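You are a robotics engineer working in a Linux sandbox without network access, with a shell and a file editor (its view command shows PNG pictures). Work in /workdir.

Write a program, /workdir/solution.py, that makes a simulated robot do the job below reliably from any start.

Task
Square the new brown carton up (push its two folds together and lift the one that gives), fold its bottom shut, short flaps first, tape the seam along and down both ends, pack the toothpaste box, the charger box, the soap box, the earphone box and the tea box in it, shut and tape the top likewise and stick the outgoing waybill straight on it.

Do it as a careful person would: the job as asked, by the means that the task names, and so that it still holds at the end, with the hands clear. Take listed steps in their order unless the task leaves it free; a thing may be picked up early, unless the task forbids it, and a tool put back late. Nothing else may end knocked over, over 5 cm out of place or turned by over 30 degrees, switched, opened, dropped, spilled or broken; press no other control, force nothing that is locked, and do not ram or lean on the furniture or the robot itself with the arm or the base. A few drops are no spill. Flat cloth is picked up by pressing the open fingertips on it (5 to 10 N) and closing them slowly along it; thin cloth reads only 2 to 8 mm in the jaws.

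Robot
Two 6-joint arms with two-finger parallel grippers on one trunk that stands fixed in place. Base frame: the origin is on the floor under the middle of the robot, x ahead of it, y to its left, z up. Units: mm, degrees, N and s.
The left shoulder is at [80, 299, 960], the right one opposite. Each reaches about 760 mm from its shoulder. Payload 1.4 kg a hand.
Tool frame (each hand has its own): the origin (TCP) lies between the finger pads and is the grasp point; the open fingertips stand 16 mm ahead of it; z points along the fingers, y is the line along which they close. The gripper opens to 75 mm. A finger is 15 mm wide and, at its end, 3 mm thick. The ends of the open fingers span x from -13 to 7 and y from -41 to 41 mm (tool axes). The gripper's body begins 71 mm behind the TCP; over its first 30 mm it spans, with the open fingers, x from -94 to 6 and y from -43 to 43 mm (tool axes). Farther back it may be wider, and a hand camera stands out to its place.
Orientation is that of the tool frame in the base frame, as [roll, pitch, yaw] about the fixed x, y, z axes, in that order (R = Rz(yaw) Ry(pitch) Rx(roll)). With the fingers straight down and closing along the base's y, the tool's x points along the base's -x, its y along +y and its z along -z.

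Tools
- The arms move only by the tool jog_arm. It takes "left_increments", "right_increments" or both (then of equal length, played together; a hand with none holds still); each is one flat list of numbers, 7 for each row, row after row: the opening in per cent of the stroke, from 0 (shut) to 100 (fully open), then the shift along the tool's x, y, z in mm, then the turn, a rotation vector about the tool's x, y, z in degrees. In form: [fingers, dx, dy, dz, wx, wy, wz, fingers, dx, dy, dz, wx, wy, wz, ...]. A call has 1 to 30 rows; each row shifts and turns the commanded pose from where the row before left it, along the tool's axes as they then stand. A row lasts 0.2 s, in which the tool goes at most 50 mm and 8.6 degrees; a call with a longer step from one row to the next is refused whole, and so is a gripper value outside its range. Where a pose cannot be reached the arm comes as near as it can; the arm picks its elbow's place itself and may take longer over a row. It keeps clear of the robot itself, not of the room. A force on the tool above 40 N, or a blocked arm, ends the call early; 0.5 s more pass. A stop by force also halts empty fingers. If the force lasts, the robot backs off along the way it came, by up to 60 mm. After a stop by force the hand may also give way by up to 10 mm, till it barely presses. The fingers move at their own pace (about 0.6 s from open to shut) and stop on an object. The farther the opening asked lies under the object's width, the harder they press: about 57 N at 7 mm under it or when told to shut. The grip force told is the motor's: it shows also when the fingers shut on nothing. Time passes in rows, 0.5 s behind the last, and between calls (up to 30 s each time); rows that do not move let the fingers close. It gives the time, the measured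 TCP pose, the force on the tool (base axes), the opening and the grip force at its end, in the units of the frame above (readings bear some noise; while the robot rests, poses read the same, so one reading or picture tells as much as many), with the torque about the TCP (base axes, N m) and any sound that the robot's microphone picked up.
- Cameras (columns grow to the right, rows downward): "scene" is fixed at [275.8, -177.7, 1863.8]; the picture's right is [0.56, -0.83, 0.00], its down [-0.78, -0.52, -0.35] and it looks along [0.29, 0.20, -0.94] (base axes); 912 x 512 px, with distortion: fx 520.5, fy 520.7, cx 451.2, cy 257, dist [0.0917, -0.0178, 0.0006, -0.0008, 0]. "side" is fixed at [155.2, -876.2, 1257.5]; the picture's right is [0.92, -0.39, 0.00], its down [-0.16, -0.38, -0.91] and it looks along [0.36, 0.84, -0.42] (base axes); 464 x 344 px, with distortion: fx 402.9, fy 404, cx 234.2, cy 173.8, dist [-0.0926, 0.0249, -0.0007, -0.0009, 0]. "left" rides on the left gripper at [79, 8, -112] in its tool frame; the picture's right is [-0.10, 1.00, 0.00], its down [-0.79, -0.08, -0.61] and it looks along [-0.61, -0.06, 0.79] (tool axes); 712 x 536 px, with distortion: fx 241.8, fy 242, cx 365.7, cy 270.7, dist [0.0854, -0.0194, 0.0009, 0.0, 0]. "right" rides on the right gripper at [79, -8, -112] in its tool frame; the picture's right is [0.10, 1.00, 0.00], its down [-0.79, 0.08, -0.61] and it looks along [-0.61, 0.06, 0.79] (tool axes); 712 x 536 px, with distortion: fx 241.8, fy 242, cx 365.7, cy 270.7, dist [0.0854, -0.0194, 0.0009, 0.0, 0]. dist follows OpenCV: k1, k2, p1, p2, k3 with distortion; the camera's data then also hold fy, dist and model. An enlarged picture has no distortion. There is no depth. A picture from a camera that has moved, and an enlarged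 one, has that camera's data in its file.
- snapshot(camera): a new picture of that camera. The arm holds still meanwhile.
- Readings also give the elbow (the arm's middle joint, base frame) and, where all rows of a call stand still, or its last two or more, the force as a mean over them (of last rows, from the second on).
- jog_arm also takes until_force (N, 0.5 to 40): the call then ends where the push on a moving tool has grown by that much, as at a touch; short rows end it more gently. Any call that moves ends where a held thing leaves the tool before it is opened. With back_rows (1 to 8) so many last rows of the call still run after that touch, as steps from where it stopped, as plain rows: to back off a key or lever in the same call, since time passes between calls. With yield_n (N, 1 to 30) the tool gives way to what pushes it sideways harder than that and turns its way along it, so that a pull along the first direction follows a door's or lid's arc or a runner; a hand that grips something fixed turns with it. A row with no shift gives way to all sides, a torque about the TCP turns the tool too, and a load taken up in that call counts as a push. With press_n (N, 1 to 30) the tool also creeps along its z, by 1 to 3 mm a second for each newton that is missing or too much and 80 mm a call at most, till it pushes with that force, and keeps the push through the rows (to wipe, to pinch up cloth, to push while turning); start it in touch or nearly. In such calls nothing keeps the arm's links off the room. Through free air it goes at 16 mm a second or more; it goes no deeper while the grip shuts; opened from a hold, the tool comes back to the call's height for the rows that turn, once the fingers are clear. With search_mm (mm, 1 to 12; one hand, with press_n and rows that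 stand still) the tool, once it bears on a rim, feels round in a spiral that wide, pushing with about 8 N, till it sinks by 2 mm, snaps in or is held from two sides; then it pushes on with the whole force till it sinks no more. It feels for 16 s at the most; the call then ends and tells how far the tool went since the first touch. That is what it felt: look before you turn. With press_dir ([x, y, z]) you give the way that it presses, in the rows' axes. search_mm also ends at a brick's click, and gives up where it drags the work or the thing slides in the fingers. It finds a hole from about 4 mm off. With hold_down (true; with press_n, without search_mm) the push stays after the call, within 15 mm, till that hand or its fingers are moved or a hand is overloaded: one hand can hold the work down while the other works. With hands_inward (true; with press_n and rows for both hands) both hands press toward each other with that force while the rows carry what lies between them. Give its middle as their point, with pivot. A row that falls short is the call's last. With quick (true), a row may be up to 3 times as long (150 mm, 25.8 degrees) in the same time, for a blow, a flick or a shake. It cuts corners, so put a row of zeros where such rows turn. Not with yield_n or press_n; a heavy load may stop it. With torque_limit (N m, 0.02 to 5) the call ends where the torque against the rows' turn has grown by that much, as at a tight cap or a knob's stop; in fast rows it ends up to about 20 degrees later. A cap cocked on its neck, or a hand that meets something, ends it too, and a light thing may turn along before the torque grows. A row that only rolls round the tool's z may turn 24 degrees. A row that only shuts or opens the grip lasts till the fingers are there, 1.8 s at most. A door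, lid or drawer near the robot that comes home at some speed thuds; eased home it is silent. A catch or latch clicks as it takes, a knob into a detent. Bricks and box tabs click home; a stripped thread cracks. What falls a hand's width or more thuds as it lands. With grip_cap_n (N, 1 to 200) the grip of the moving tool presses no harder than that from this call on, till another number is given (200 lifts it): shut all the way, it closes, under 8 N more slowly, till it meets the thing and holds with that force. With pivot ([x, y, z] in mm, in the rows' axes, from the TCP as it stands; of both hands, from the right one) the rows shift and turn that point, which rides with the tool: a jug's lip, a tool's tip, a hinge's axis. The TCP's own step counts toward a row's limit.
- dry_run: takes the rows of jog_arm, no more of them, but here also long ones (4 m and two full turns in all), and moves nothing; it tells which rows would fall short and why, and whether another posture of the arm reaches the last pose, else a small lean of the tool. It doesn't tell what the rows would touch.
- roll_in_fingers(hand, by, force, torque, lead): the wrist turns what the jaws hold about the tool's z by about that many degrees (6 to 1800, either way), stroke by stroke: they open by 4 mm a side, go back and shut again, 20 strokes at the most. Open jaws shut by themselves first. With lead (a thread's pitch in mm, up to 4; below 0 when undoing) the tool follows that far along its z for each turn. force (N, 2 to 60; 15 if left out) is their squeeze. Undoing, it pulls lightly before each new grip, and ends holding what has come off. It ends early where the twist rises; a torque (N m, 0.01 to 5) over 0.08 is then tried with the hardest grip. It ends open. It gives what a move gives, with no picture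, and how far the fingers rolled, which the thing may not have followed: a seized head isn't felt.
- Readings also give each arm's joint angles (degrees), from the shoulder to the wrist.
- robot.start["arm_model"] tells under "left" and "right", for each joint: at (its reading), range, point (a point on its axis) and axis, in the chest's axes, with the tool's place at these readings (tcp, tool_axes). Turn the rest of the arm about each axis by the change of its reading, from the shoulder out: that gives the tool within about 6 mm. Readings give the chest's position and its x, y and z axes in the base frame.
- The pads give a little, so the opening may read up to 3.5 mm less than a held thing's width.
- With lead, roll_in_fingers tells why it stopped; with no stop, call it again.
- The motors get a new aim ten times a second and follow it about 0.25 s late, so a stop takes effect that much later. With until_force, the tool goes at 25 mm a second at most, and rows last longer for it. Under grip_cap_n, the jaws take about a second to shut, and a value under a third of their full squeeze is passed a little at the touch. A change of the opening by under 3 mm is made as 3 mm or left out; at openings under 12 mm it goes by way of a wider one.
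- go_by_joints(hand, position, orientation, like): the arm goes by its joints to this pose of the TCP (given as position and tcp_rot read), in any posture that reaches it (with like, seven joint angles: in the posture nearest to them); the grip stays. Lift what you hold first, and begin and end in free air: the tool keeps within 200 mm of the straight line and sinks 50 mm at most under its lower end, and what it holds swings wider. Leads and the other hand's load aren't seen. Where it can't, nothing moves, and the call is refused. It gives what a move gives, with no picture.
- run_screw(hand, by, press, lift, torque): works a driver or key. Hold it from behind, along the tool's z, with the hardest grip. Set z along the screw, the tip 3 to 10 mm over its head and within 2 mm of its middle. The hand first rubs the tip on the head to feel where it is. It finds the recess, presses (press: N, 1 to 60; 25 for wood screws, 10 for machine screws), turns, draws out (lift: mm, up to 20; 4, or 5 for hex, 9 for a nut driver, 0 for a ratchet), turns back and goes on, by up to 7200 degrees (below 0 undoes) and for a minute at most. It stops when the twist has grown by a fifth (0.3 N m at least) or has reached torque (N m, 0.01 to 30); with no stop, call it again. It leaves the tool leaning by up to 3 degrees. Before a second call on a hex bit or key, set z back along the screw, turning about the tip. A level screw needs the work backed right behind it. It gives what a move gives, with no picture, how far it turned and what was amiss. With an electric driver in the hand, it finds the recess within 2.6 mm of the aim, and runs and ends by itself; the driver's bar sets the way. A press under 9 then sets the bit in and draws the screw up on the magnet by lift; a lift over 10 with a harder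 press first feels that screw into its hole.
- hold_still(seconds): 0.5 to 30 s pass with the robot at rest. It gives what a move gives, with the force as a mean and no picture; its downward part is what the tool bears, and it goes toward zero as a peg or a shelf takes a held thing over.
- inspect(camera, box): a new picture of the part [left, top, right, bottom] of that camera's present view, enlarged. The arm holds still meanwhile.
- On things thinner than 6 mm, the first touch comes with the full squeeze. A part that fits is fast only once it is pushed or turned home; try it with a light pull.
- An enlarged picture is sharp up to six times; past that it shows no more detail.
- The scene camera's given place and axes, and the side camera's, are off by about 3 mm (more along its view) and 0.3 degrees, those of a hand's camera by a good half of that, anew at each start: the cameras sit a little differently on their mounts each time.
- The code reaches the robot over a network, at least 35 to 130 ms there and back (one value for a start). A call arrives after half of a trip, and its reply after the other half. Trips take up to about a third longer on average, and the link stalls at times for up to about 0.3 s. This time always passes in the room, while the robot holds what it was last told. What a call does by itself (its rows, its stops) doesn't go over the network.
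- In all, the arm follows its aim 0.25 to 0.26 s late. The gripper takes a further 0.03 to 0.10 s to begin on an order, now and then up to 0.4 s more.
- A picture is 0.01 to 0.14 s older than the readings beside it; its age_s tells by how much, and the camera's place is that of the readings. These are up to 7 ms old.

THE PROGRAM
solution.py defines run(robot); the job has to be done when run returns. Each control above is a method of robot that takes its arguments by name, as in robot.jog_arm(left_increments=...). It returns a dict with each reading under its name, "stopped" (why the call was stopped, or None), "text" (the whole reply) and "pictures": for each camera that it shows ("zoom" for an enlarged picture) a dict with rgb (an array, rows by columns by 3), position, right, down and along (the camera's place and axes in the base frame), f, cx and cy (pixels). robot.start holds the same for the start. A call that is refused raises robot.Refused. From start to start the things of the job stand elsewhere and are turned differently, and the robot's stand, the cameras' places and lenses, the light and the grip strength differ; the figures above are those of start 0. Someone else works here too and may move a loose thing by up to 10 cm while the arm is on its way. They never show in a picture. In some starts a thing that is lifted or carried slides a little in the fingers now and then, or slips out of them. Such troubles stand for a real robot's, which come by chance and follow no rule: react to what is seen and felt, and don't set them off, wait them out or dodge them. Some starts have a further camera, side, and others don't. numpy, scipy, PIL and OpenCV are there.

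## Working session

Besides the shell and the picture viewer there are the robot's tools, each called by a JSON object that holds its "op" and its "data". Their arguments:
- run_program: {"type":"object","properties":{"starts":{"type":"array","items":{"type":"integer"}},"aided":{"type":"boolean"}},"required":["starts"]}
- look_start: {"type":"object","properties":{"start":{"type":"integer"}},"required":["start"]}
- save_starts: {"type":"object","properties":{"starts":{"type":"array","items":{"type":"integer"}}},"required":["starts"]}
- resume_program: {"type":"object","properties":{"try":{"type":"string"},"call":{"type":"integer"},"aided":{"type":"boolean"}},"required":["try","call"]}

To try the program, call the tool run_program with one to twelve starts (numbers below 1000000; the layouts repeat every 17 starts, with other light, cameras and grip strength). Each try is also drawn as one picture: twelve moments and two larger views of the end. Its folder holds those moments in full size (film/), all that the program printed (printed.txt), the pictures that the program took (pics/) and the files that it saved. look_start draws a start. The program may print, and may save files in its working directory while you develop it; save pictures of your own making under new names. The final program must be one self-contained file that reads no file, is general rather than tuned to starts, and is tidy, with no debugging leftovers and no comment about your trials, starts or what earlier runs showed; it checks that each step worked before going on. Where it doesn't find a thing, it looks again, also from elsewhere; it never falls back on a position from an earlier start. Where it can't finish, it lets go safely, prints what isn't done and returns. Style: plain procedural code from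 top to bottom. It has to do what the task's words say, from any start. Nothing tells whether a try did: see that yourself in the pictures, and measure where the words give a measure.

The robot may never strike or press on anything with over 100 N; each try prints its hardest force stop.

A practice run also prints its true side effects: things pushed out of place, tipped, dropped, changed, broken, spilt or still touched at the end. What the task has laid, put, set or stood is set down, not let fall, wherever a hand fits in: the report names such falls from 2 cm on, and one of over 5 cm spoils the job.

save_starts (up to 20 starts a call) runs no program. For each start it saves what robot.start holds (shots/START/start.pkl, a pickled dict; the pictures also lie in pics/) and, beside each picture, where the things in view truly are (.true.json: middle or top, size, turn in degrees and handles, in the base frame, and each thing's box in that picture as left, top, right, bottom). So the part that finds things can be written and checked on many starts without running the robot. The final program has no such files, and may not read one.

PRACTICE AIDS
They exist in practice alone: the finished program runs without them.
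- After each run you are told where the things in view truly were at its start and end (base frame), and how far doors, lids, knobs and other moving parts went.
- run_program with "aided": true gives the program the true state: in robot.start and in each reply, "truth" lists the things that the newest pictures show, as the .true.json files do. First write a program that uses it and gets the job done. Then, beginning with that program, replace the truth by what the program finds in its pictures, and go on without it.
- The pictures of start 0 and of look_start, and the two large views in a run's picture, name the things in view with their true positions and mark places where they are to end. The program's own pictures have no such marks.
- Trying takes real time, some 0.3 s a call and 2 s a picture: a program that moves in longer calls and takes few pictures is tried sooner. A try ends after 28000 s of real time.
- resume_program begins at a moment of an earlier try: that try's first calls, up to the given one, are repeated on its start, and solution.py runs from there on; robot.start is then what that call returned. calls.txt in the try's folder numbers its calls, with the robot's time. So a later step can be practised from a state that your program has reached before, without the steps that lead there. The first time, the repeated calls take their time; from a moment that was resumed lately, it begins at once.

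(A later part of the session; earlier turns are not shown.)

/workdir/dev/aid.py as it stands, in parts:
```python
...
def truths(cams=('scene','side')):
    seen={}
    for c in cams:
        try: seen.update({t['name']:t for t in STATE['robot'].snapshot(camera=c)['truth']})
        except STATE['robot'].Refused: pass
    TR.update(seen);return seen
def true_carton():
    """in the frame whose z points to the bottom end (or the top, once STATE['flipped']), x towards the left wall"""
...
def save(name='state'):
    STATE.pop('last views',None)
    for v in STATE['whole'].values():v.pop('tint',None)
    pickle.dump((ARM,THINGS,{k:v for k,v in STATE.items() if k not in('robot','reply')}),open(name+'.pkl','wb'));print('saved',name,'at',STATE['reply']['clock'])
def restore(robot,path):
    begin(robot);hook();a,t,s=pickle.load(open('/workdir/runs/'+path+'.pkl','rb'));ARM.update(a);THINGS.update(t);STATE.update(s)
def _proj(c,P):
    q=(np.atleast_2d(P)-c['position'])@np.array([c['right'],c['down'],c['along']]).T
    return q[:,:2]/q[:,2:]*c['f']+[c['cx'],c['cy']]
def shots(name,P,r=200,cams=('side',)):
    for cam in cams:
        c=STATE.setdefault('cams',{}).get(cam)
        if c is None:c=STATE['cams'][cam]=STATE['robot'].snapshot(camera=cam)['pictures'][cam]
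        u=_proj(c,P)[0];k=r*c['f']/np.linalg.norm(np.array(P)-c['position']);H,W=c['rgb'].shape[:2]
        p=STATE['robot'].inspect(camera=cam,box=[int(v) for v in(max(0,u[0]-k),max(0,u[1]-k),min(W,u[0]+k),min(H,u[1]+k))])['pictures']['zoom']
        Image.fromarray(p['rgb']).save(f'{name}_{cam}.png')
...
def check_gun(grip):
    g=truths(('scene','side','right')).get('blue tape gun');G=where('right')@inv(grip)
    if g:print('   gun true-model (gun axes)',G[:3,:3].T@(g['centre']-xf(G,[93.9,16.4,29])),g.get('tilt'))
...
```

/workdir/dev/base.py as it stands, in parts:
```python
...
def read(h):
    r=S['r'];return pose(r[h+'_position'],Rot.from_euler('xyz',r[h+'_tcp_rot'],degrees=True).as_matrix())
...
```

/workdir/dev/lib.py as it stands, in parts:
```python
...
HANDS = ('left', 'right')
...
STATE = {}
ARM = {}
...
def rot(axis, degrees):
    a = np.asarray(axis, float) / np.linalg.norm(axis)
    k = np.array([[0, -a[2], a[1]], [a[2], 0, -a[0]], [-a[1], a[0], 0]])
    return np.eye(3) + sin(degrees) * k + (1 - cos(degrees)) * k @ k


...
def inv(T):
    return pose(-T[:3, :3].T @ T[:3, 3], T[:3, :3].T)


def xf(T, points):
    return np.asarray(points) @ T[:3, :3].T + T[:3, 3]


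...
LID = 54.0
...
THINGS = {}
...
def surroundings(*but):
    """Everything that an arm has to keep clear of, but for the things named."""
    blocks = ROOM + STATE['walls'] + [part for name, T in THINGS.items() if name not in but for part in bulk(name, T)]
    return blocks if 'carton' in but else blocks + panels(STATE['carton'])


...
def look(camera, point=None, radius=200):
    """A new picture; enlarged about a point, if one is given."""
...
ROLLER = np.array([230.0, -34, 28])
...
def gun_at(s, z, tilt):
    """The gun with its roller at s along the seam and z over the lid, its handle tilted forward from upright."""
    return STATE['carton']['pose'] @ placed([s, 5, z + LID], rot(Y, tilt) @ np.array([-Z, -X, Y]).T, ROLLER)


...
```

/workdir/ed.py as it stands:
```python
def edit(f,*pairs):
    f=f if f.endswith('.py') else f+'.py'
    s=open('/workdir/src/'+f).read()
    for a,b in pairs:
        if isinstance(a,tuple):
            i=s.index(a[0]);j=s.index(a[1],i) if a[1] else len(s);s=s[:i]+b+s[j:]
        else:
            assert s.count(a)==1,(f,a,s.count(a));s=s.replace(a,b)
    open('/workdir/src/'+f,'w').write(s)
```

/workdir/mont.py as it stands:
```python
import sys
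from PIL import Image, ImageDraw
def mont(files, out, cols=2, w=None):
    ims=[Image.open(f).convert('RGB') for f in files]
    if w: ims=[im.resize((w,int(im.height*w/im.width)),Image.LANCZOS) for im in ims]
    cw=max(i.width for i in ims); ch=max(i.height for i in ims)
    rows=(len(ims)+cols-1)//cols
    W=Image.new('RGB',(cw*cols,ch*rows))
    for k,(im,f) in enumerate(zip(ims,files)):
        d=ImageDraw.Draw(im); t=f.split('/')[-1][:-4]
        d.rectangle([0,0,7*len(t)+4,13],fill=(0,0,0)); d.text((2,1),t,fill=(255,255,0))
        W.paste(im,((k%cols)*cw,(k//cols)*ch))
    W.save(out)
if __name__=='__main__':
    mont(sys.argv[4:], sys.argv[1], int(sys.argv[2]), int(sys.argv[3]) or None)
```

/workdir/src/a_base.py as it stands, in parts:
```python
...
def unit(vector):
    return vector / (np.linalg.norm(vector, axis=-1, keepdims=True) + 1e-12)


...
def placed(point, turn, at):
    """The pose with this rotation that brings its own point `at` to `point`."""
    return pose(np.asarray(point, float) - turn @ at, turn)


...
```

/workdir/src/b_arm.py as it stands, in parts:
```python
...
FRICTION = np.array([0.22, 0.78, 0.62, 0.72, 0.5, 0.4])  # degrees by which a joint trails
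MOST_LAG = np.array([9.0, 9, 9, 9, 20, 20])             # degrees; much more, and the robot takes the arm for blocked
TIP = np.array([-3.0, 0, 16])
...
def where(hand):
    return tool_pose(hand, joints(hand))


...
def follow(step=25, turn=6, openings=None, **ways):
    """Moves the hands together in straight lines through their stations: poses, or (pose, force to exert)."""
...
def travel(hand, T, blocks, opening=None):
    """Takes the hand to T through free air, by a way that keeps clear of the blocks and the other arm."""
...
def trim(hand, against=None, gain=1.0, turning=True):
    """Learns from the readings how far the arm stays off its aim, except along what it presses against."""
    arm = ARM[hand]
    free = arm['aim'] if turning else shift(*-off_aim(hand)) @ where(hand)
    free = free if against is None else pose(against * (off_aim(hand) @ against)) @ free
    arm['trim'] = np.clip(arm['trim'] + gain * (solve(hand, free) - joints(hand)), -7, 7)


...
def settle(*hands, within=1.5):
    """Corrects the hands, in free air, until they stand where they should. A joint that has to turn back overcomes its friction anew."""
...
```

View /workdir/view/m.png

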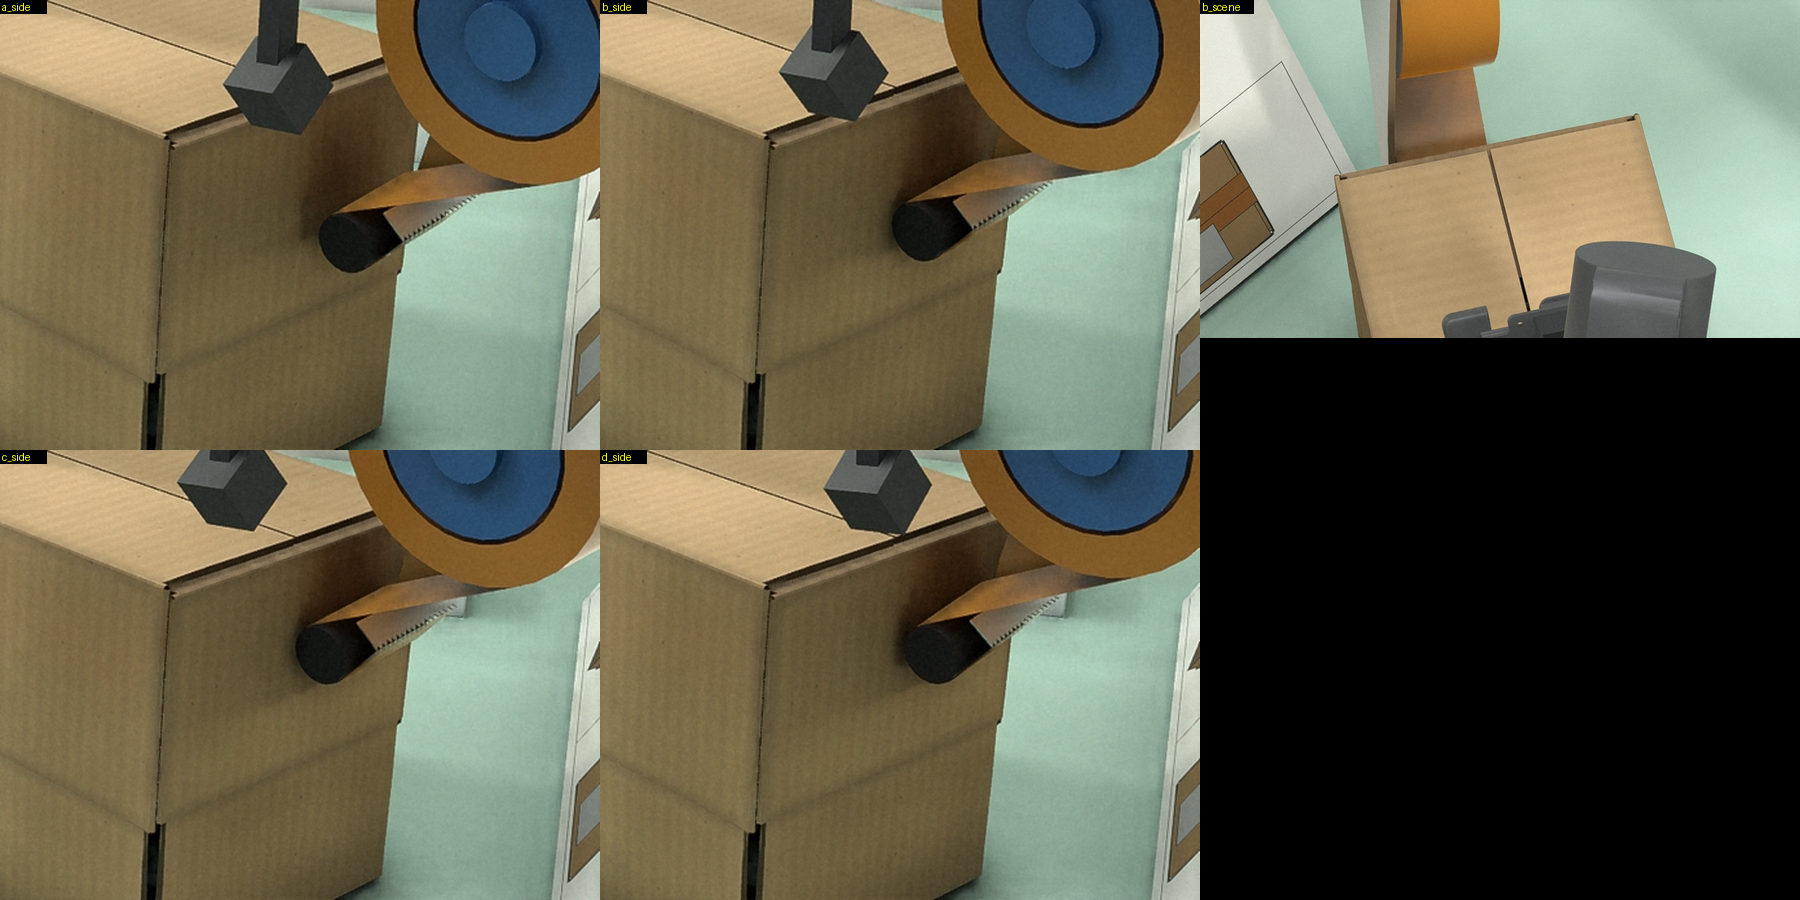

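```bash
cd /workdir && cat src/d_see.py && sed -n 1,215p src/e_find.py
```

```text
# ---------------------------------------------------------------- pictures

CAMERA_AT = np.array([79.0, 0, -112])
TABLE_GREEN = np.array([-0.19, -0.17])
SIGHT = unit(np.array([-0.26, 0, 1]))


def take_view(camera, picture):
    place = pose(picture['position'], np.array([picture['right'], picture['down'], picture['along']]).T)
    lens = np.array([[picture['f'], 0, picture['cx']], [0, picture.get('fy', picture['f']), picture['cy']], [0, 0, 1]])
    view = dict(camera=camera, rgb=picture['rgb'], lens=lens, dist=np.array(picture.get('dist', np.zeros(5)), float), place=place,
                arms=[as_obstacle(hand, joints(hand), finger_gap(hand), ARM[hand]['held']) for hand in HANDS if hand != camera])
    if camera in HANDS:
        view.update(q=joints(camera), gap=finger_gap(camera), place=inv(reading(camera)) @ place)
    return view


def look(camera, point=None, radius=200):
    """A new picture; enlarged about a point, if one is given."""
    robot, whole = STATE['robot'], STATE['whole'].get(camera)
    if camera in HANDS:
        wait(0.6)
    if point is not None and whole is not None:
        whole = {**whole, 'q': joints(camera)} if camera in HANDS else whole
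        size = np.array(whole['rgb'].shape[1::-1])
        half = radius * whole['lens'][0, 0] / np.linalg.norm(view_pose(whole)[:3, 3] - point) * size / size[1]
        middle = np.clip(project(whole, point)[0], half, size - half)
        if (half < size / 2).all():
            box = np.r_[middle - half, middle + half].astype(int).tolist()
            return take_view(camera, note(robot.inspect(camera=camera, box=box))['pictures']['zoom'])
    STATE['whole'][camera] = take_view(camera, note(robot.snapshot(camera=camera))['pictures'][camera])
    return STATE['whole'][camera]


def view_pose(view):
    if view['camera'] in HANDS:
        return tool_pose(view['camera'], view['q']) @ pose(ARM[view['camera']]['errors'][9:]) @ view['place']
    error = STATE['scene error']
    return pose(view['place'][:3, 3] + error[:3], from_vector(error[3:]) @ view['place'][:3, :3])


def project(view, points):
    """The pixels at which points are seen; far outside the picture for those that lie beside or behind the camera."""
    x, y, z = xf(inv(view_pose(view)), np.reshape(points, (-1, 3))).T
    ahead = z > 0.5 * np.hypot(x, y)
    x, y = x / np.where(ahead, z, 1e9), y / np.where(ahead, z, 1e9)
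    r, (k1, k2, p1, p2, _) = x * x + y * y, view['dist']
    grow = 1 + k1 * r + k2 * r * r
    flat = np.c_[x * grow + 2 * p1 * x * y + p2 * (r + 2 * x * x), y * grow + 2 * p2 * x * y + p1 * (r + 2 * y * y), np.ones(len(x))]
    return np.where(ahead[:, None], flat @ view['lens'][:2].T, -1e4)


def sight_lines(view, pixels):
    """The directions, in the camera's axes, in which these pixels look."""
    if len(pixels) == 0:
        return np.zeros((0, 3))
    flat = cv2.undistortPoints(np.array(pixels, float).reshape(-1, 1, 2), view['lens'], view['dist'])[:, 0]
    return unit(np.c_[flat, np.ones(len(flat))])


def on_plane(view, pixels, height):
    T = view_pose(view)
    rays = sight_lines(view, pixels) @ T[:3, :3].T
    return T[:3, 3] + rays * (height - T[2, 3]) / np.minimum(rays[:, 2:], -1e-3)


def sample(view, image, points, outside=0):
    """What an image that goes with this view shows at points in space, laid out in rows and columns."""
    pixels = project(view, points).reshape(points.shape[:2] + (2,)).astype('f4')
    return cv2.remap(image.astype('f4'), pixels, None, cv2.INTER_LINEAR, borderValue=(outside,) * 3)


def grid(frame, xs, ys):
    return xf(frame, np.stack(np.meshgrid(xs, ys, [0.0], indexing='ij'), -1)[:, :, 0])


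def tint(view):
    """For each pixel, how much redder, bluer and brighter it is than the table, as logarithms."""
    if 'tint' not in view:
        red, green, blue = np.log(cv2.GaussianBlur(view['rgb'].astype('f4'), (0, 0), 0.8) + 4).transpose(2, 0, 1)
        colour = np.dstack([red - green, blue - green, green])
        if view['camera'] not in STATE['table colour']:
            seen = sample(view, colour, grid(shift(z=TABLE), np.arange(330, 620, 6), np.arange(-500, 500, 6))).reshape(-1, 3)
            seen = seen[(seen[:, 2] > 3.9) & (np.abs(seen[:, :2] - TABLE_GREEN).max(1) < 0.14)]
            alike = (np.abs(seen[::8, None, :2] - seen[:, :2]).max(2) < 0.025)
            STATE['table colour'][view['camera']] = np.median(seen[alike[np.argmax(alike.sum(1))]], 0)
        view['tint'] = (colour - STATE['table colour'][view['camera']]).transpose(2, 0, 1)
    return view['tint']


def is_table(view, within=0.11):
    red, blue, light = tint(view)
    return (np.hypot(red, blue) < within) & (light > -1.1)


def is_brown(view):
    red, blue, light = tint(view)
    return (red > 0.18) & (blue < -0.08) & (np.abs(red - blue - 0.58) < 0.25) & (light > -1.6)


def disc(radius):
    return cv2.getStructuringElement(cv2.MORPH_ELLIPSE, (2 * radius + 1,) * 2)


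def grow(mask, by):
    """Widens a mask by so many pixels, or narrows it."""
    return (cv2.dilate if by > 0 else cv2.erode)(mask.astype('u1'), disc(abs(by))) > 0


def patches(mask, least):
    """The connected parts of a mask that have at least so many pixels, the largest first."""
    _, labels, stats, _ = cv2.connectedComponentsWithStats(mask.astype('u1'), connectivity=4)
    return [labels == k for k in 1 + np.argsort(-stats[1:, 4]) if stats[k, 4] >= least]


def outline(view, inside, thing, most=160):
    """Sight lines along the border of `inside`, where it runs between the thing and the bare table."""
    table = np.any(patches(grow(is_table(view), -1), inside.size / 100) + [np.zeros_like(inside)], 0)
    border = grow(inside, 1) & ~grow(inside, -1) & grow(table, 4) & grow(thing, 3)
    pixels = np.argwhere(border)[:, ::-1]
    return view, sight_lines(view, np.random.default_rng(0).permutation(pixels)[:most])


def ray_gaps(outlines, blocks):
    """By how much each sight line misses the blocks; below zero, how deep it runs through them."""
    places = [view_pose(view) for view, _ in outlines]
    origins = np.concatenate([np.tile(T[:3, 3], (len(lines), 1)) for T, (_, lines) in zip(places, outlines)])
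    rays = np.concatenate([lines @ T[:3, :3].T for T, (_, lines) in zip(places, outlines)])
    middles, turns, halves = map(np.array, zip(*blocks))
    along, one, two = rays @ turns, [1, 2, 0], [2, 0, 1]
    reach = halves[:, None, one] * np.abs(along[..., two]) + halves[:, None, two] * np.abs(along[..., one])
    gaps = np.abs(np.cross((origins - middles[:, None]) @ turns, along)) - reach
    return (gaps / np.sqrt(np.maximum(1 - along ** 2, 1e-6))).max(2).min(0)


def fit(gaps, guess, leeway, scales=(12, 4, 1.5)):
    """The values near the guess that make the gaps small, outliers aside, and the gaps that remain."""
    guess, leeway = np.array(guess, float), np.array(leeway, float)

    def errors(change, scale):
        miss = gaps(guess + change * leeway) / scale
        return np.r_[np.sign(miss) * np.sqrt(np.log1p(miss ** 2)) / 3, change]

    change = np.zeros(len(guess))
    for scale in scales:
        change = least_squares(errors, change, args=(scale,), ftol=1e-3, xtol=1e-3, max_nfev=15).x
    return guess + change * leeway, gaps(guess + change * leeway)


def viewpoints(hand, target, distances, blocks):
    """Hand poses, and their postures, that show the target from these distances."""
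    turns = [lean(towards, tilt, towards - yaw) for towards in range(-180, 180, 30) for tilt in range(0, 61, 15)
             for yaw in range(-90, 91, 30) if tilt or not towards]
    poses = np.array([placed(target - distance * turn @ SIGHT, turn, CAMERA_AT) for turn in turns for distance in distances])
    poses = poses[(margin(posture(hand, poses)) > 10) & (poses[:, 0] @ np.r_[CAMERA_AT, 1] > min(target[0] - 90, 230))]
    if len(poses):
        poses = poses[clearance(hand, posture(hand, poses), blocks, 75, ARM[hand]['held'], other_arm(hand)) > 30]
    return poses, posture(hand, poses)


# ---------------------------------------------------------------- finding the things

def flat_carton(x, y, seam):
    return set_down(carton(np.eye(4), 2.0), (x, y), rot(Z, seam) @ rot(X, -90))


def carton_outline(view, box, leeway):
    """The outline of the brown patches that lie where the carton is expected."""
    expected = np.zeros(view['rgb'].shape[:2], 'u1')
    things = [part for name, T in THINGS.items() for part in bulk(name, T)]
    for blocks, wider, value in ((panels(box), leeway, 1), (things, 8, 0)):
        for middle, turn, half in blocks:
            pixels = project(view, middle + (CUBE * (half + wider)) @ turn.T)
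            if (pixels[:, 0] > -1e4).all():
                cv2.fillConvexPoly(expected, cv2.convexHull(pixels.astype('i4')), value)
    return outline(view, tint(view)[0] - tint(view)[1] > 0.28, is_brown(view) & (expected & beside_arms(view) > 0))


def spot_flat_carton(view):
    """Where the large brown sheet lies, and the heading of its length."""
    points = grid(shift(z=TABLE + 8), np.arange(100, 800, 4), np.arange(-450, 450, 4))
    brown = grow(grow(grow(sample(view, is_brown(view), points) > 0.5, 2), -14), 12)
    for patch in patches(brown, 2500)[:1]:
        (x, y), (a, b), angle = cv2.minAreaRect(points[patch][:, :2].astype('f4'))
        spot = [x, y, (angle + 45) % 90 + 45]
        seen = [carton_outline(view, flat_carton(*spot), 50)]
        spot, gaps = fit(lambda p: ray_gaps(seen, panels(flat_carton(*p))), spot, [50, 50, 10], (25, 8, 3))
        if (np.abs(gaps) < 4).sum() > 70:
            return spot
    return None


def fit_carton(box, views, flaps, corner, leeway):
    """The carton near this one that best explains its outline in these views, and the share of the outline that it explains."""
    tilt = rot(Z, -seam_heading(box)) @ box['pose'][:3, :3]
    seen = [carton_outline(view, box, leeway + 30) for view in views]
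    if len(seen[-1][1]) < 40:
        return 0, box

    def model(values):
        return set_down(with_folds({**box, 'corner': values[3]}, flaps, values[4:]), values[:2], rot(Z, values[2]) @ tilt)

    here, (view, lines) = box['pose'][:3, 3], seen[-1]
    rays, eye = lines @ view_pose(view)[:3, :3].T, view_pose(view)[:3, 3]
    there = np.percentile(eye + rays * (here[2] - eye[2]) / rays[:, 2:], (5, 95), axis=0).mean(0)
    best = 0, box
    for spot, turn in [(here, 0), (there, 0), (there, leeway / 3), (there, -leeway / 3)] + [(here + leeway * way, 0) for way in (X, Y, -X, -Y)]:
        if best[0] < 0.86:
            guess = np.r_[spot[:2], seam_heading(box) + turn, box['corner'], box['flaps'][list(flaps)]]
            values, gaps = fit(lambda p: ray_gaps(seen, panels(model(p))), guess,
                               np.r_[leeway, leeway, leeway / 3, corner, [15] * len(flaps)], (20, 7, 2.5))
            best = max(best, (np.mean(np.abs(gaps) < 3), model(values)), key=lambda found: found[0])
    return best


def find_carton(flaps=(), corner=1.0, leeway=30):
    """Corrects the carton's place, its corner angle and these flaps.

    While they do not fit its outline, it looks from elsewhere too, and considers the other ways in which it may have come to lie.
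    """
    middle = STATE['carton']['pose'][:3, 3]
    for attempt, hands in enumerate(((), (), ('left',), HANDS)):
        views = []
        for hand in hands:
            views += look_from(hand, middle, (380, 420, 460), surroundings() + [block(middle, 0, [420, 420, 260])], attempt)
            park(hand)
        views.append(look('scene', middle, 280 + 30 * attempt))
        share, box = max((fit_carton(box, views, flaps, corner, leeway + 35 * attempt)
                          for box in [STATE['carton']] + STATE['otherwise'] * (attempt > 0)), key=lambda found: found[0])
        debug('  found', box['pose'][:2, 3].round(), round(seam_heading(box), 1), round(box['corner'], 1), box['flaps'].round(), round(share, 2))
        if share > 0.8 - 0.07 * attempt:
            STATE.update(carton=box, otherwise=[])
            return
    fail('the carton is not to be seen as it should stand')


def carton_moved():
    """Tells whether the carton's outline has left its known place; if so, finds it again with the arms away."""
    box = STATE['carton']
    seen = carton_outline(look('scene', box['pose'][:3, 3], 280), box, 110)
    debug('  outline', len(seen[1]), np.mean(np.abs(ray_gaps([seen], panels(box))) < 6).round(2) if len(seen[1]) else 0)
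    if len(seen[1]) < 25 or np.mean(np.abs(ray_gaps([seen], panels(box))) < 6) > 0.6:
        return False
    debug('again, moved')
    for hand in HANDS:
        back_off(hand)
        park(hand)
    find_carton(leeway=80)
    return True


def beside_arms(view):
    """The pixels that no arm covers."""
    clear = np.ones(view['rgb'].shape[:2], 'u1')
    for middles, radii in view['arms']:
        sizes = (radii + 10) * view['lens'][0, 0] / np.linalg.norm(middles - view_pose(view)[:3, 3], axis=1)
        for pixel, size in zip(project(view, middles).astype(int).tolist(), sizes):
            cv2.circle(clear, pixel, int(size), 0, -1)
    return clear


def unhidden(view, points):
    """How much a view counts at each point: nothing where an arm is in the way, little where it looks askew."""
    T = view_pose(view)
    rays = unit(points - T[:3, 3])
    weight = sample(view, beside_arms(view), points) * rays[..., 2] ** 4
    if view['camera'] in HANDS:
        x, y, z = np.moveaxis(rays @ (T @ inv(view['place']))[:3, :3], -1, 0)
        between = (np.abs(y) < (view['gap'] / 2 - 6) / 160 * np.hypot(x, z)) & (x > -1.3 * z)
        weight *= (x > -0.55 * z) | (np.abs(y) > (view['gap'] / 2 + 24) / 72 * np.abs(x)) | between
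    else:
        weight *= points[..., 0] > 190
    return weight


def likeness(views, points, colour):
    """How much the views agree that this colour is seen at each point."""
    total, weights = 0, 0.05
    for view in views:
        weight = unhidden(view, points)
        seen = cv2.GaussianBlur(sample(view, tint(view).transpose(1, 2, 0), points), (0, 0), 1.2)
        spread = np.array([0.07, 0.06, 0.45]) + 0.3 * np.abs(colour)
        total, weights = total + weight * np.exp(-(((seen - colour) / spread) ** 2).sum(2) / 2), weights + weight
    return total / weights


def covers(part, points, margin=0):
    x, y = np.moveaxis(np.abs(points[..., :2] - part['at']), -1, 0)
    length, width = np.array(part['size'][:2]) / 2 + margin
    return np.hypot(x, y) < length if part.get('round') else (x < length) & (y < width)


def vacant(points, name, room):
    """The points that stay this far from the walls and from all things but the one named."""
    blocks = STATE['walls'] + [part for other, T in THINGS.items() if other != name for part in bulk(other, T)]
    return np.all([(np.abs((points - middle) @ turn) > half + [room, room, 20]).any(2) for middle, turn, half in blocks], 0)


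def colour_matches(name, views, middle, reach, yaws):
    """The free places, each with its likeliest headings, where a thing's colours are seen best with bare table round them, and how well."""
    parts = SHAPES[name]
    span = 4 * (max(abs(part['at'][0]) + part['size'][0] // 2 for part in parts) // 4 + 7)
    xs, ys = (np.arange(m - r - span, m + r + span, 4.0) for m, r in zip(middle, reach))
    maps = [likeness(views, grid(shift(z=TABLE + part['size'][2]), xs, ys), part['colour']) for part in parts]
    maps.append(likeness(views, grid(shift(z=TABLE + 15), xs, ys), np.zeros(3)))
    points = grid(shift(z=TABLE + 30), xs, ys)
    shown = 1 - 0.05 / (0.05 + sum(unhidden(view, points) for view in views))
    free = (np.abs(points[..., :2] - middle) <= reach).all(2)
    free &= vacant(points, name, 12) & (np.linalg.norm(points - JOINTS[HANDS[name not in BOXES]][0][0], axis=2) < 740)
    scores = []
    for yaw in yaws:
        local = grid(pose(np.zeros(3), rot(Z, -yaw)), *[np.arange(-span, span + 1, 4)] * 2)
        masks = [covers(part, local, -4) & ~np.any([covers(top, local) for top in parts[k + 1:]] + [local[..., 2] > 0], 0)
                 for k, part in enumerate(parts)]
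        masks.append(np.any([covers(part, local, 24) for part in parts], 0) & ~np.any([covers(part, local, 8) for part in parts], 0))
        means = [cv2.filter2D(image, -1, mask / mask.sum()) / (cv2.filter2D(shown, -1, mask / mask.sum()) + 0.1) ** 0.75
                 for image, mask in zip(maps, masks)]
        scores.append(free * np.prod(np.maximum(means, 0), 0) ** (1 / len(means)))
    scores, found = np.array(scores).reshape(len(yaws), -1), []
    points = points.reshape(-1, 3) - 30 * Z
    for _ in range(3):
        near = np.linalg.norm(points - points[np.argmax(scores.max(0))], axis=1) < 50
        there = scores * near
        found += [(there[k].max(), pose(points[np.argmax(there[k])], rot(Z, yaws[k]))) for k in np.argsort(-there.max(1))[:6]]
        scores -= there
    return found


def rim(part):
    """Points along the edge of a part's top, and the directions that lead outward there."""
    length, width, height = part['size']
    if part.get('round'):
        outward = np.array([rot(Z, angle) @ X for angle in range(0, 360, 10)])
        points = outward * length / 2
    else:
        sides = [(s * X, Y, length, width) for s in (-1, 1)] + [(s * Y, X, width, length) for s in (-1, 1)]
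        outward = np.repeat([side[0] for side in sides], 12, 0)
        points = np.array([out * far / 2 + t * along * wide for out, along, far, wide in sides for t in np.linspace(-0.44, 0.44, 12)])
    return points + [*part['at'], height], outward


NUDGES = [np.array([pose([step * x, step * y, 0], rot(Z, turn * w)) for x in range(-reach, reach + 1) for y in range(-reach, reach + 1) for w in range(-3, 4)])
          for step, turn, reach in ((2.5, 2.5, 6), (1.2, 1.2, 3), (0.5, 0.5, 3))]


def sharpen(parts, T, views):
    """Shifts and turns a pose until the edges of the parts' tops lie on edges in the pictures. Tells also how well they do."""
    points, outward = map(np.concatenate, zip(*map(rim, parts)))
    weights = np.array([unhidden(view, xf(T, points)[None])[0] for view in views])
    weights *= weights.mean(1, keepdims=True) ** 2
    weights /= weights.sum(0) + 0.1 * weights.max() + 1e-9
    shown = weights.sum(0).reshape(-1, 12).mean(1)
    for nudges, across in zip(NUDGES, (2.4, 1.6, 1.2)):
        tries = T @ nudges
        sides = [(points + s * across * outward) @ tries[:, :3, :3].transpose(0, 2, 1) + tries[:, None, :3, 3] for s in (-1, 1)]
        edges = np.zeros(sides[0].shape[:2])
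        for view, weight in zip(views, weights):
            if weight.mean() > 0.05:
                inside, outside = (sample(view, tint(view).transpose(1, 2, 0), side) for side in sides)
                edges += np.tanh(np.linalg.norm((inside - outside) * [6, 6, 2.5], axis=2)) * weight
        scores = np.sqrt(edges.reshape(len(tries), -1, 12).mean(2) * shown).mean(1) ** 2 / (shown.mean() + 0.05) ** 1.6
        T = tries[np.argmax(scores)]
    return scores.max(), T


def search(name, views, middle, reach, yaws):
    """The pose at which a thing's colours and edges are seen best, and how well."""
    matches = colour_matches(name, views, middle, reach, yaws)
    found = [(colour, *sharpen(SHAPES[name], T, views)) for colour, T in matches if colour >= 0.6 * matches[0][0]]
    colour, edges, T = max(found, key=lambda match: match[0] * match[1] ** 2)
    STATE['parts'] = colour, edges
    return np.sqrt(colour * edges), T
```

```bash
cd /workdir && python - <<'E'
from ed import edit
edit('a_base') if False else None
import re
s=open('src/b_arm.py').read()
s=s.replace("MOST_LAG = np.array([9.0, 9, 9, 9, 20, 20])             #","MOST_LAG = np.array([9.0, 9, 9, 15.5, 20, 20])          #")
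open('src/b_arm.py','w').write(s)
s=open('dev/aid.py').read()
s=s.replace("ARM.update(a);THINGS.update(t);STATE.update(s)\n","ARM.update(a);THINGS.update(t);STATE.update(s)\n    for h in HANDS:ARM[h].setdefault('lag',np.zeros(6))\n")
open('dev/aid.py','w').write(s)
E
grep -n "MOST_LAG =" src/*.py; python build.py; cat build.py; cat > solution.py <<'E'
import sys; sys.path.insert(0,'/workdir/dev')
from aid import *
def grab(tag,grip):
    G=where('right')@inv(grip);P=xf(G,[150,0,28])
    V=dict(scene=look('scene',P,170),left=look('left'),right=look('right'));V['leftz']=look('left',P,120)
    tr=truths(('scene','left'));g=tr.get('blue tape gun');print(tag,g);check_gun(grip)
    for k,v in V.items():Image.fromarray(v['rgb']).save(f'{tag}_{k}.png')
    pickle.dump((V,G,STATE['carton'],true_carton(),g,ARM,STATE['scene error'],STATE['table colour']),open(tag+'.pkl','wb'))
def run(robot):
    restore(robot,'113_start43/gun');grip=STATE['gun'];C=STATE['carton']['pose']
    def roll(s, z, tilt, inward=0, down=0, gain=0.7,yaw=0,side=0):
        force = C[:3, :3] @ [inward, 0, -down];G=gun_at(s,z,tilt);G=placed(xf(G,ROLLER)+side*C[:3,1],rot(Z,yaw)@G[:3,:3],ROLLER)
        follow(8, 3, right=(G @ grip, force), left=(ARM['left']['aim'], ARM['left']['force'] * Z - 0.5 * force * [1, 1, 0]))
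        trim('right', unit(force) if force.any() else None, gain)
        s, side, z = xf(inv(C) @ where('right'), ARM['right']['point'])
        print('roll', np.round([s, side, z - LID]), inward,yaw, *[h[6:] for h in STATE['heard']]); STATE['heard'].clear()
        return s
    travel('right', gun_at(-165, 30, 0) @ grip, surroundings());settle('right');grab('a',grip)
    follow(12,right=gun_at(-165, -50, 0) @ grip);settle('right');grab('b',grip)
    k=dict(side=18)
    roll(-140,-50,0,**k);roll(-125,-50,0,2,**k);w=roll(-123,-50,0,5,**k);roll(w,-35,0,5,**k);roll(w,-20,0,5,**k)
    shots('c',xf(C,[-125,0,0]),90,('side','scene'))
    k=dict(side=18,yaw=-7)
    roll(w-5,-50,0,**k);roll(w,-50,0,5,**k);roll(w,-35,0,5,**k);roll(w,-20,0,5,**k)
    shots('d',xf(C,[-125,0,0]),90,('side','scene'))
E
```

```text
src/b_arm.py:8:MOST_LAG = np.array([9.0, 9, 9, 15.5, 20, 20])          # degrees; much more, and the robot takes the arm for blocked
2284 lines
import glob,sys,re
s=''.join(open(f).read() for f in sorted(glob.glob('/workdir/src/*.py'))).rstrip()+'\n'
open('/workdir/dev/lib.py','w').write(s+"\n\ndef debug(*a):print(*a)\ndef debug_limit(*a):pass\n")
f=''.join(l for l in s.splitlines(True) if not re.match(r"\s*(debug\w*\(|report\(|save\(|STATE\['(parts|flipped|gun)'\] = )",l))
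f=f.replace("def run(robot, first=0):\n    if not first:\n        begin(robot)\n    for k, (name, *step) in list(enumerate(STEPS))[first:]:","def run(robot):\n    begin(robot)\n    for k, (name, *step) in enumerate(STEPS):")
compile(f,'final','exec');open('/workdir/dev/final.py','w').write(f)
if len(sys.argv)>1: open('/workdir/solution.py','w').write(f)
print(f.count('\n'),'lines')
```

{"op": "resume_program", "data": {"try": "113_start43", "call": 494, "aided": true}}

```text
start 43: the program ran to its end; ended at 646 s after 50 calls; force stops 0; side effects: send carton back bottom is still touched; send carton front bottom is still touched; send gun is still touched; picture: runs/117_start43/film.png
truly, at the start (base frame, mm): new brown carton middle [302.0, 110.0, 752.0], turned -77.0 degrees; toothpaste box middle [207.0, 385.0, 767.0], turned 70.0 degrees; new brown carton inside top [259.0, 100.0, 828.0], turned -77.0 degrees; charger box middle [523.0, 171.0, 767.0], turned -101.0 degrees; soap box middle [308.0, 459.0, 765.0], turned -104.0 degrees; earphone box middle [311.0, 332.0, 764.0], turned 179.0 degrees; tea box middle [420.0, 348.0, 770.0], turned 105.0 degrees; outgoing waybill middle [217.0, -445.0, 825.0], turned -86.0 degrees; new brown carton back wall middle [335.0, -36.0, 761.0], turned to 178.0 degrees (shut 90.0, open 0.0); new brown carton back bottom flap middle [249.0, -56.0, 761.0], turned to 0.0 degrees (shut 90.0, open 0.0); new brown carton front bottom flap middle [216.0, 90.0, 752.0], turned to 0.0 degrees (shut 90.0, open 0.0); new brown carton right bottom flap middle [260.0, -89.0, 754.0], turned to -0.0 degrees (shut 90.0, open 0.0); new brown carton left wall middle [295.0, 144.0, 758.0], turned to 2.0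 degrees (shut 90.0, open 0.0); new brown carton left bottom flap middle [212.0, 126.0, 758.0], turned to 0.0 degrees (shut 90.0, open 0.0); new brown carton back top flap middle [422.0, -17.0, 761.0], turned to 0.0 degrees (shut 90.0, open 0.0); new brown carton front top flap middle [389.0, 130.0, 752.0], turned to 0.0 degrees (shut 90.0, open 0.0)
truly, at the end (base frame, mm): new brown carton middle [352.0, -123.0, 876.0], turned -32.0 degrees; toothpaste box middle [207.0, 385.0, 767.0], turned 70.0 degrees; new brown carton inside top [393.0, -58.0, 921.0], turned -32.0 degrees; charger box middle [516.0, 304.0, 767.0], turned -89.0 degrees; soap box middle [308.0, 459.0, 765.0], turned -104.0 degrees; earphone box middle [311.0, 332.0, 764.0], turned 179.0 degrees; tea box middle [420.0, 348.0, 770.0], turned 105.0 degrees; outgoing waybill middle [217.0, -445.0, 825.0], turned -86.0 degrees; new brown carton left bottom flap middle [331.0, -18.0, 923.0], turned to 90.7 degrees (shut 90.0, open 0.0); blue tape gun middle [534.0, -166.0, 1047.0], turned 54.0 degrees; new brown carton left wall middle [298.0, 2.0, 876.0], turned to 90.1 degrees (shut 90.0, open 0.0); new brown carton front bottom flap middle [373.0, -91.0, 927.0], turned to 90.4 degrees (shut 90.0, open 0.0); new brown carton back bottom flap middle [413.0, -25.0, 927.0], turned to 90.4 degrees (shut 90.0, open 0.0); new brown carton back wall middle [434.0, 7.0, 876.0], turned to 89.9 degrees (shut 90.0, open 0.0); new brown carton right bottom flap middle [455.0, -97.0, 923.0], turned to 90.5 degrees (shut 90.0, open 0.0); new brown carton left top flap middle [299.0, 1.0, 791.0], turned to 1.0 degrees (shut 90.0, open 0.0)
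truly, parts that move: new brown carton back wall turns from 90 (shut) to 0 (open) degrees: 178 at the start, 89.9 to 178 on the way, 89.9 at the end; new brown carton back bottom flap turns from 90 (shut) to 0 (open) degrees: 0 at the start, 0 to 90.4 on the way, 90.4 at the end; new brown carton front bottom flap turns from 90 (shut) to 0 (open) degrees: 0 at the start, 0 to 90.4 on the way, 90.4 at the end; new brown carton right bottom flap turns from 90 (shut) to 0 (open) degrees: -0 at the start, -0 to 90.5 on the way, 90.5 at the end; new brown carton left wall turns from 90 (shut) to 0 (open) degrees: 2 at the start, 2 to 90.1 on the way, 90.1 at the end; new brown carton left bottom flap turns from 90 (shut) to 0 (open) degrees: 0 at the start, 0 to 90.7 on the way, 90.7 at the end; new brown carton back top flap turns from 90 (shut) to 0 (open) degrees: 0 at the start, 0 to 0 on the way, 0 at the end; new brown carton front top flap turns from 90 (shut) to 0 (open) degrees: 0 at the start, 0 to 0 on the way, 0 at the end
a {'name': 'blue tape gun', 'centre': [581.0, -163.0, 1099.0], 'size': [307.0, 125.0, 58.0], 'yaw': 79.0, 'tilt': 93, 'foot_top_z': [943.0, 1255.0], 'handles': [[565.0, -160.0, 1193.0]]}
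   gun true-model (gun axes) [ -2.8   3.9 -26.8] 93
b {'name': 'blue tape gun', 'centre': [582.0, -163.0, 1016.0], 'size': [307.0, 125.0, 58.0], 'yaw': 76.0, 'tilt': 93, 'foot_top_z': [861.0, 1172.0], 'handles': [[566.0, -159.0, 1110.0]]}
   gun true-model (gun axes) [ -1.4   3.8 -28.1] 93
roll [-139.   24.  -53.] 0 0
roll [-124.   24.  -49.] 2 0
roll [-121.   23.  -50.] 5 0  rip
roll [-121.   24.  -37.] 5 0  rip
roll [-121.   24.  -22.] 5 0
roll [-128.   22.  -46.] 0 -7  snap
roll [-120.   21.  -47.] 5 -7  rip
roll [-121.   24.  -38.] 5 -7
roll [-121.   23.  -21.] 5 -7  rip
```

```bash
cd /workdir && d=runs/117_start43; python mont.py view/m.png 3 600 $d/a_scene.png $d/a_left.png $d/a_leftz.png $d/b_scene.png $d/a_right.png $d/d_scene.png
```

```text
(no output)
```

View /workdir/view/m.png

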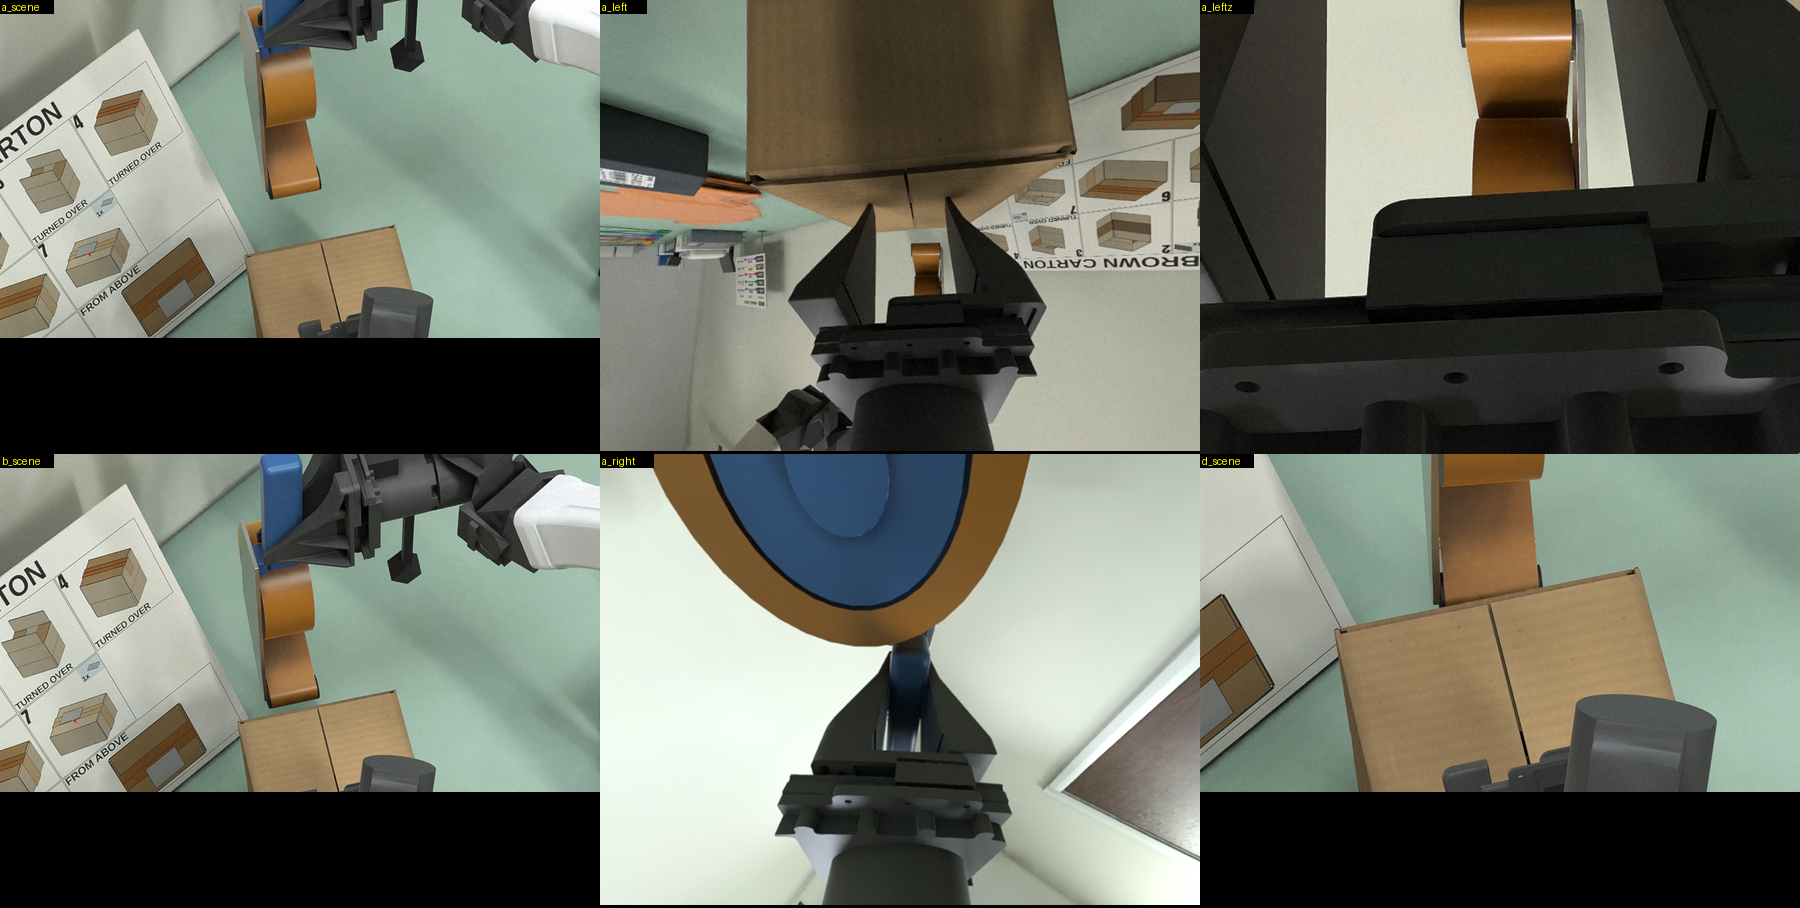

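```bash
cd /workdir && cat dev/off.py pk.py; ls runs/113_start42/pics | head -8; ls runs/113_start42/pics | wc -l; cat runs/113_start42/pics/$(ls runs/113_start42/pics | grep zoom | grep json | head -1) | head -c 900; grep -n "inspect" runs/113_start42/calls.txt | head -3; grep -H "saved s9\|saved s20" runs/113_*/log.txt
```

```text
import sys; sys.path.insert(0,'/workdir/dev')
from aid import *
class R:pass
def load(run):
    s=int(run.split('start')[1])%17
    r=R();r.start=pickle.load(open(f'/workdir/shots/{s}/start.pkl','rb'));begin(r);THINGS.clear()
    return pickle.load(open(f'/workdir/runs/{run}/survey.pkl','rb'))
def sheet(ims,cols,w,name='view/m.png'):
    ims=[cv2.resize(np.asarray(i).astype('u1'),(w,int(w*ims[0].shape[0]/ims[0].shape[1])),interpolation=cv2.INTER_AREA) for i in ims];ims+=[ims[0]*0]*(-len(ims)%cols)
    Image.fromarray(np.vstack([np.hstack(ims[i:i+cols]) for i in range(0,len(ims),cols)])).save('/workdir/'+name)
def overlay(v,blocks=(),lines=None):
    im=np.ascontiguousarray(v['rgb']).copy()
    for C in corners(blocks) if len(blocks) else ():
        for a in range(8):
            for b in(1,2,4):
                if not a&b:
                    u=project(v,np.linspace(C[a],C[a+b],6))
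                    if (np.abs(u)<3000).all():cv2.polylines(im,[(u*16).astype('i4')],False,(0,255,255),1,cv2.LINE_AA,4)
    if lines is not None:
        for u in project(v,xf(view_pose(v),lines*100)):cv2.circle(im,tuple(u.round().astype(int)),2,(255,0,0),-1)
    return im
def loadcal(run):
    spot,views,tr=load(run);p,e,a=pickle.load(open('/workdir/view/cal.pkl','rb'))[run];STATE['scene error']=e
    for h in HANDS:ARM[h]['errors']=a[h]
    return p,views,tr
def rest(path):
    s=int(path.split('start')[1].split('/')[0])%17
    r=R();r.start=pickle.load(open(f'/workdir/shots/{s}/start.pkl','rb'));THINGS.clear();restore(r,path)
def thing_blocks(): return [b for n,T in THINGS.items() for b in bulk(n,T)]
def ortho(v,z=TABLE+30,xs=np.arange(800,100,-3),ys=np.arange(650,-650,-3)):
    P=grid(shift(z=z),xs,ys);im=sample(v,v['rgb'],P);w=unhidden(v,P);im[w==0]*=[1,.3,.3];return im
import sys,os,glob
def pics(run):
    L=[l.split() for l in open(f'/workdir/runs/{run}/calls.txt')]
    C=[float(l[1]) for l in L if l[-1] in('snapshot','inspect')]
    P=sorted((f for f in os.listdir(f'/workdir/runs/{run}/pics') if f.endswith('png') and not f.startswith('000')),key=lambda f:int(f.split('_')[0]))
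    return C,P
if __name__=='__main__':
    C,P=pics(sys.argv[1]);print(len(C),len(P))
    print(*[f'{t}:{p[:-4]}' for t,p in zip(C,P) if float(sys.argv[2])<=t<=float(sys.argv[3])])
000_left.json
000_left.png
000_right.json
000_right.png
000_scene.json
000_scene.png
000_side.json
000_side.png
886
{"position": [368.3, 263.5, 1885.8], "right": [-0.99, 0.1409, 0.0], "down": [0.1392, 0.9785, -0.1521], "along": [-0.0214, -0.1506, -0.9884], "f": 1244.1, "cx": 474.8, "cy": 293.7, "age_s": 0.109}4:4 4.2 s inspect
105:105 159.5 s inspect
116:116 173.1 s inspect
runs/113_start42/log.txt:saved s9 at 631.1
runs/113_start44/log.txt:saved s9 at 688.0
runs/113_start45/log.txt:saved s9 at 739.2
runs/113_start45/log.txt:saved s20 at 1493.2
runs/113_start46/log.txt:saved s9 at 728.8
runs/113_start47/log.txt:saved s9 at 669.0
runs/113_start47/log.txt:saved s20 at 1700.4
runs/113_start48/log.txt:saved s9 at 665.8
runs/113_start48/log.txt:saved s20 at 1489.1
runs/113_start49/log.txt:saved s9 at 679.0
runs/113_start49/log.txt:saved s20 at 1431.7
runs/113_start57/log.txt:saved s9 at 657.7
```

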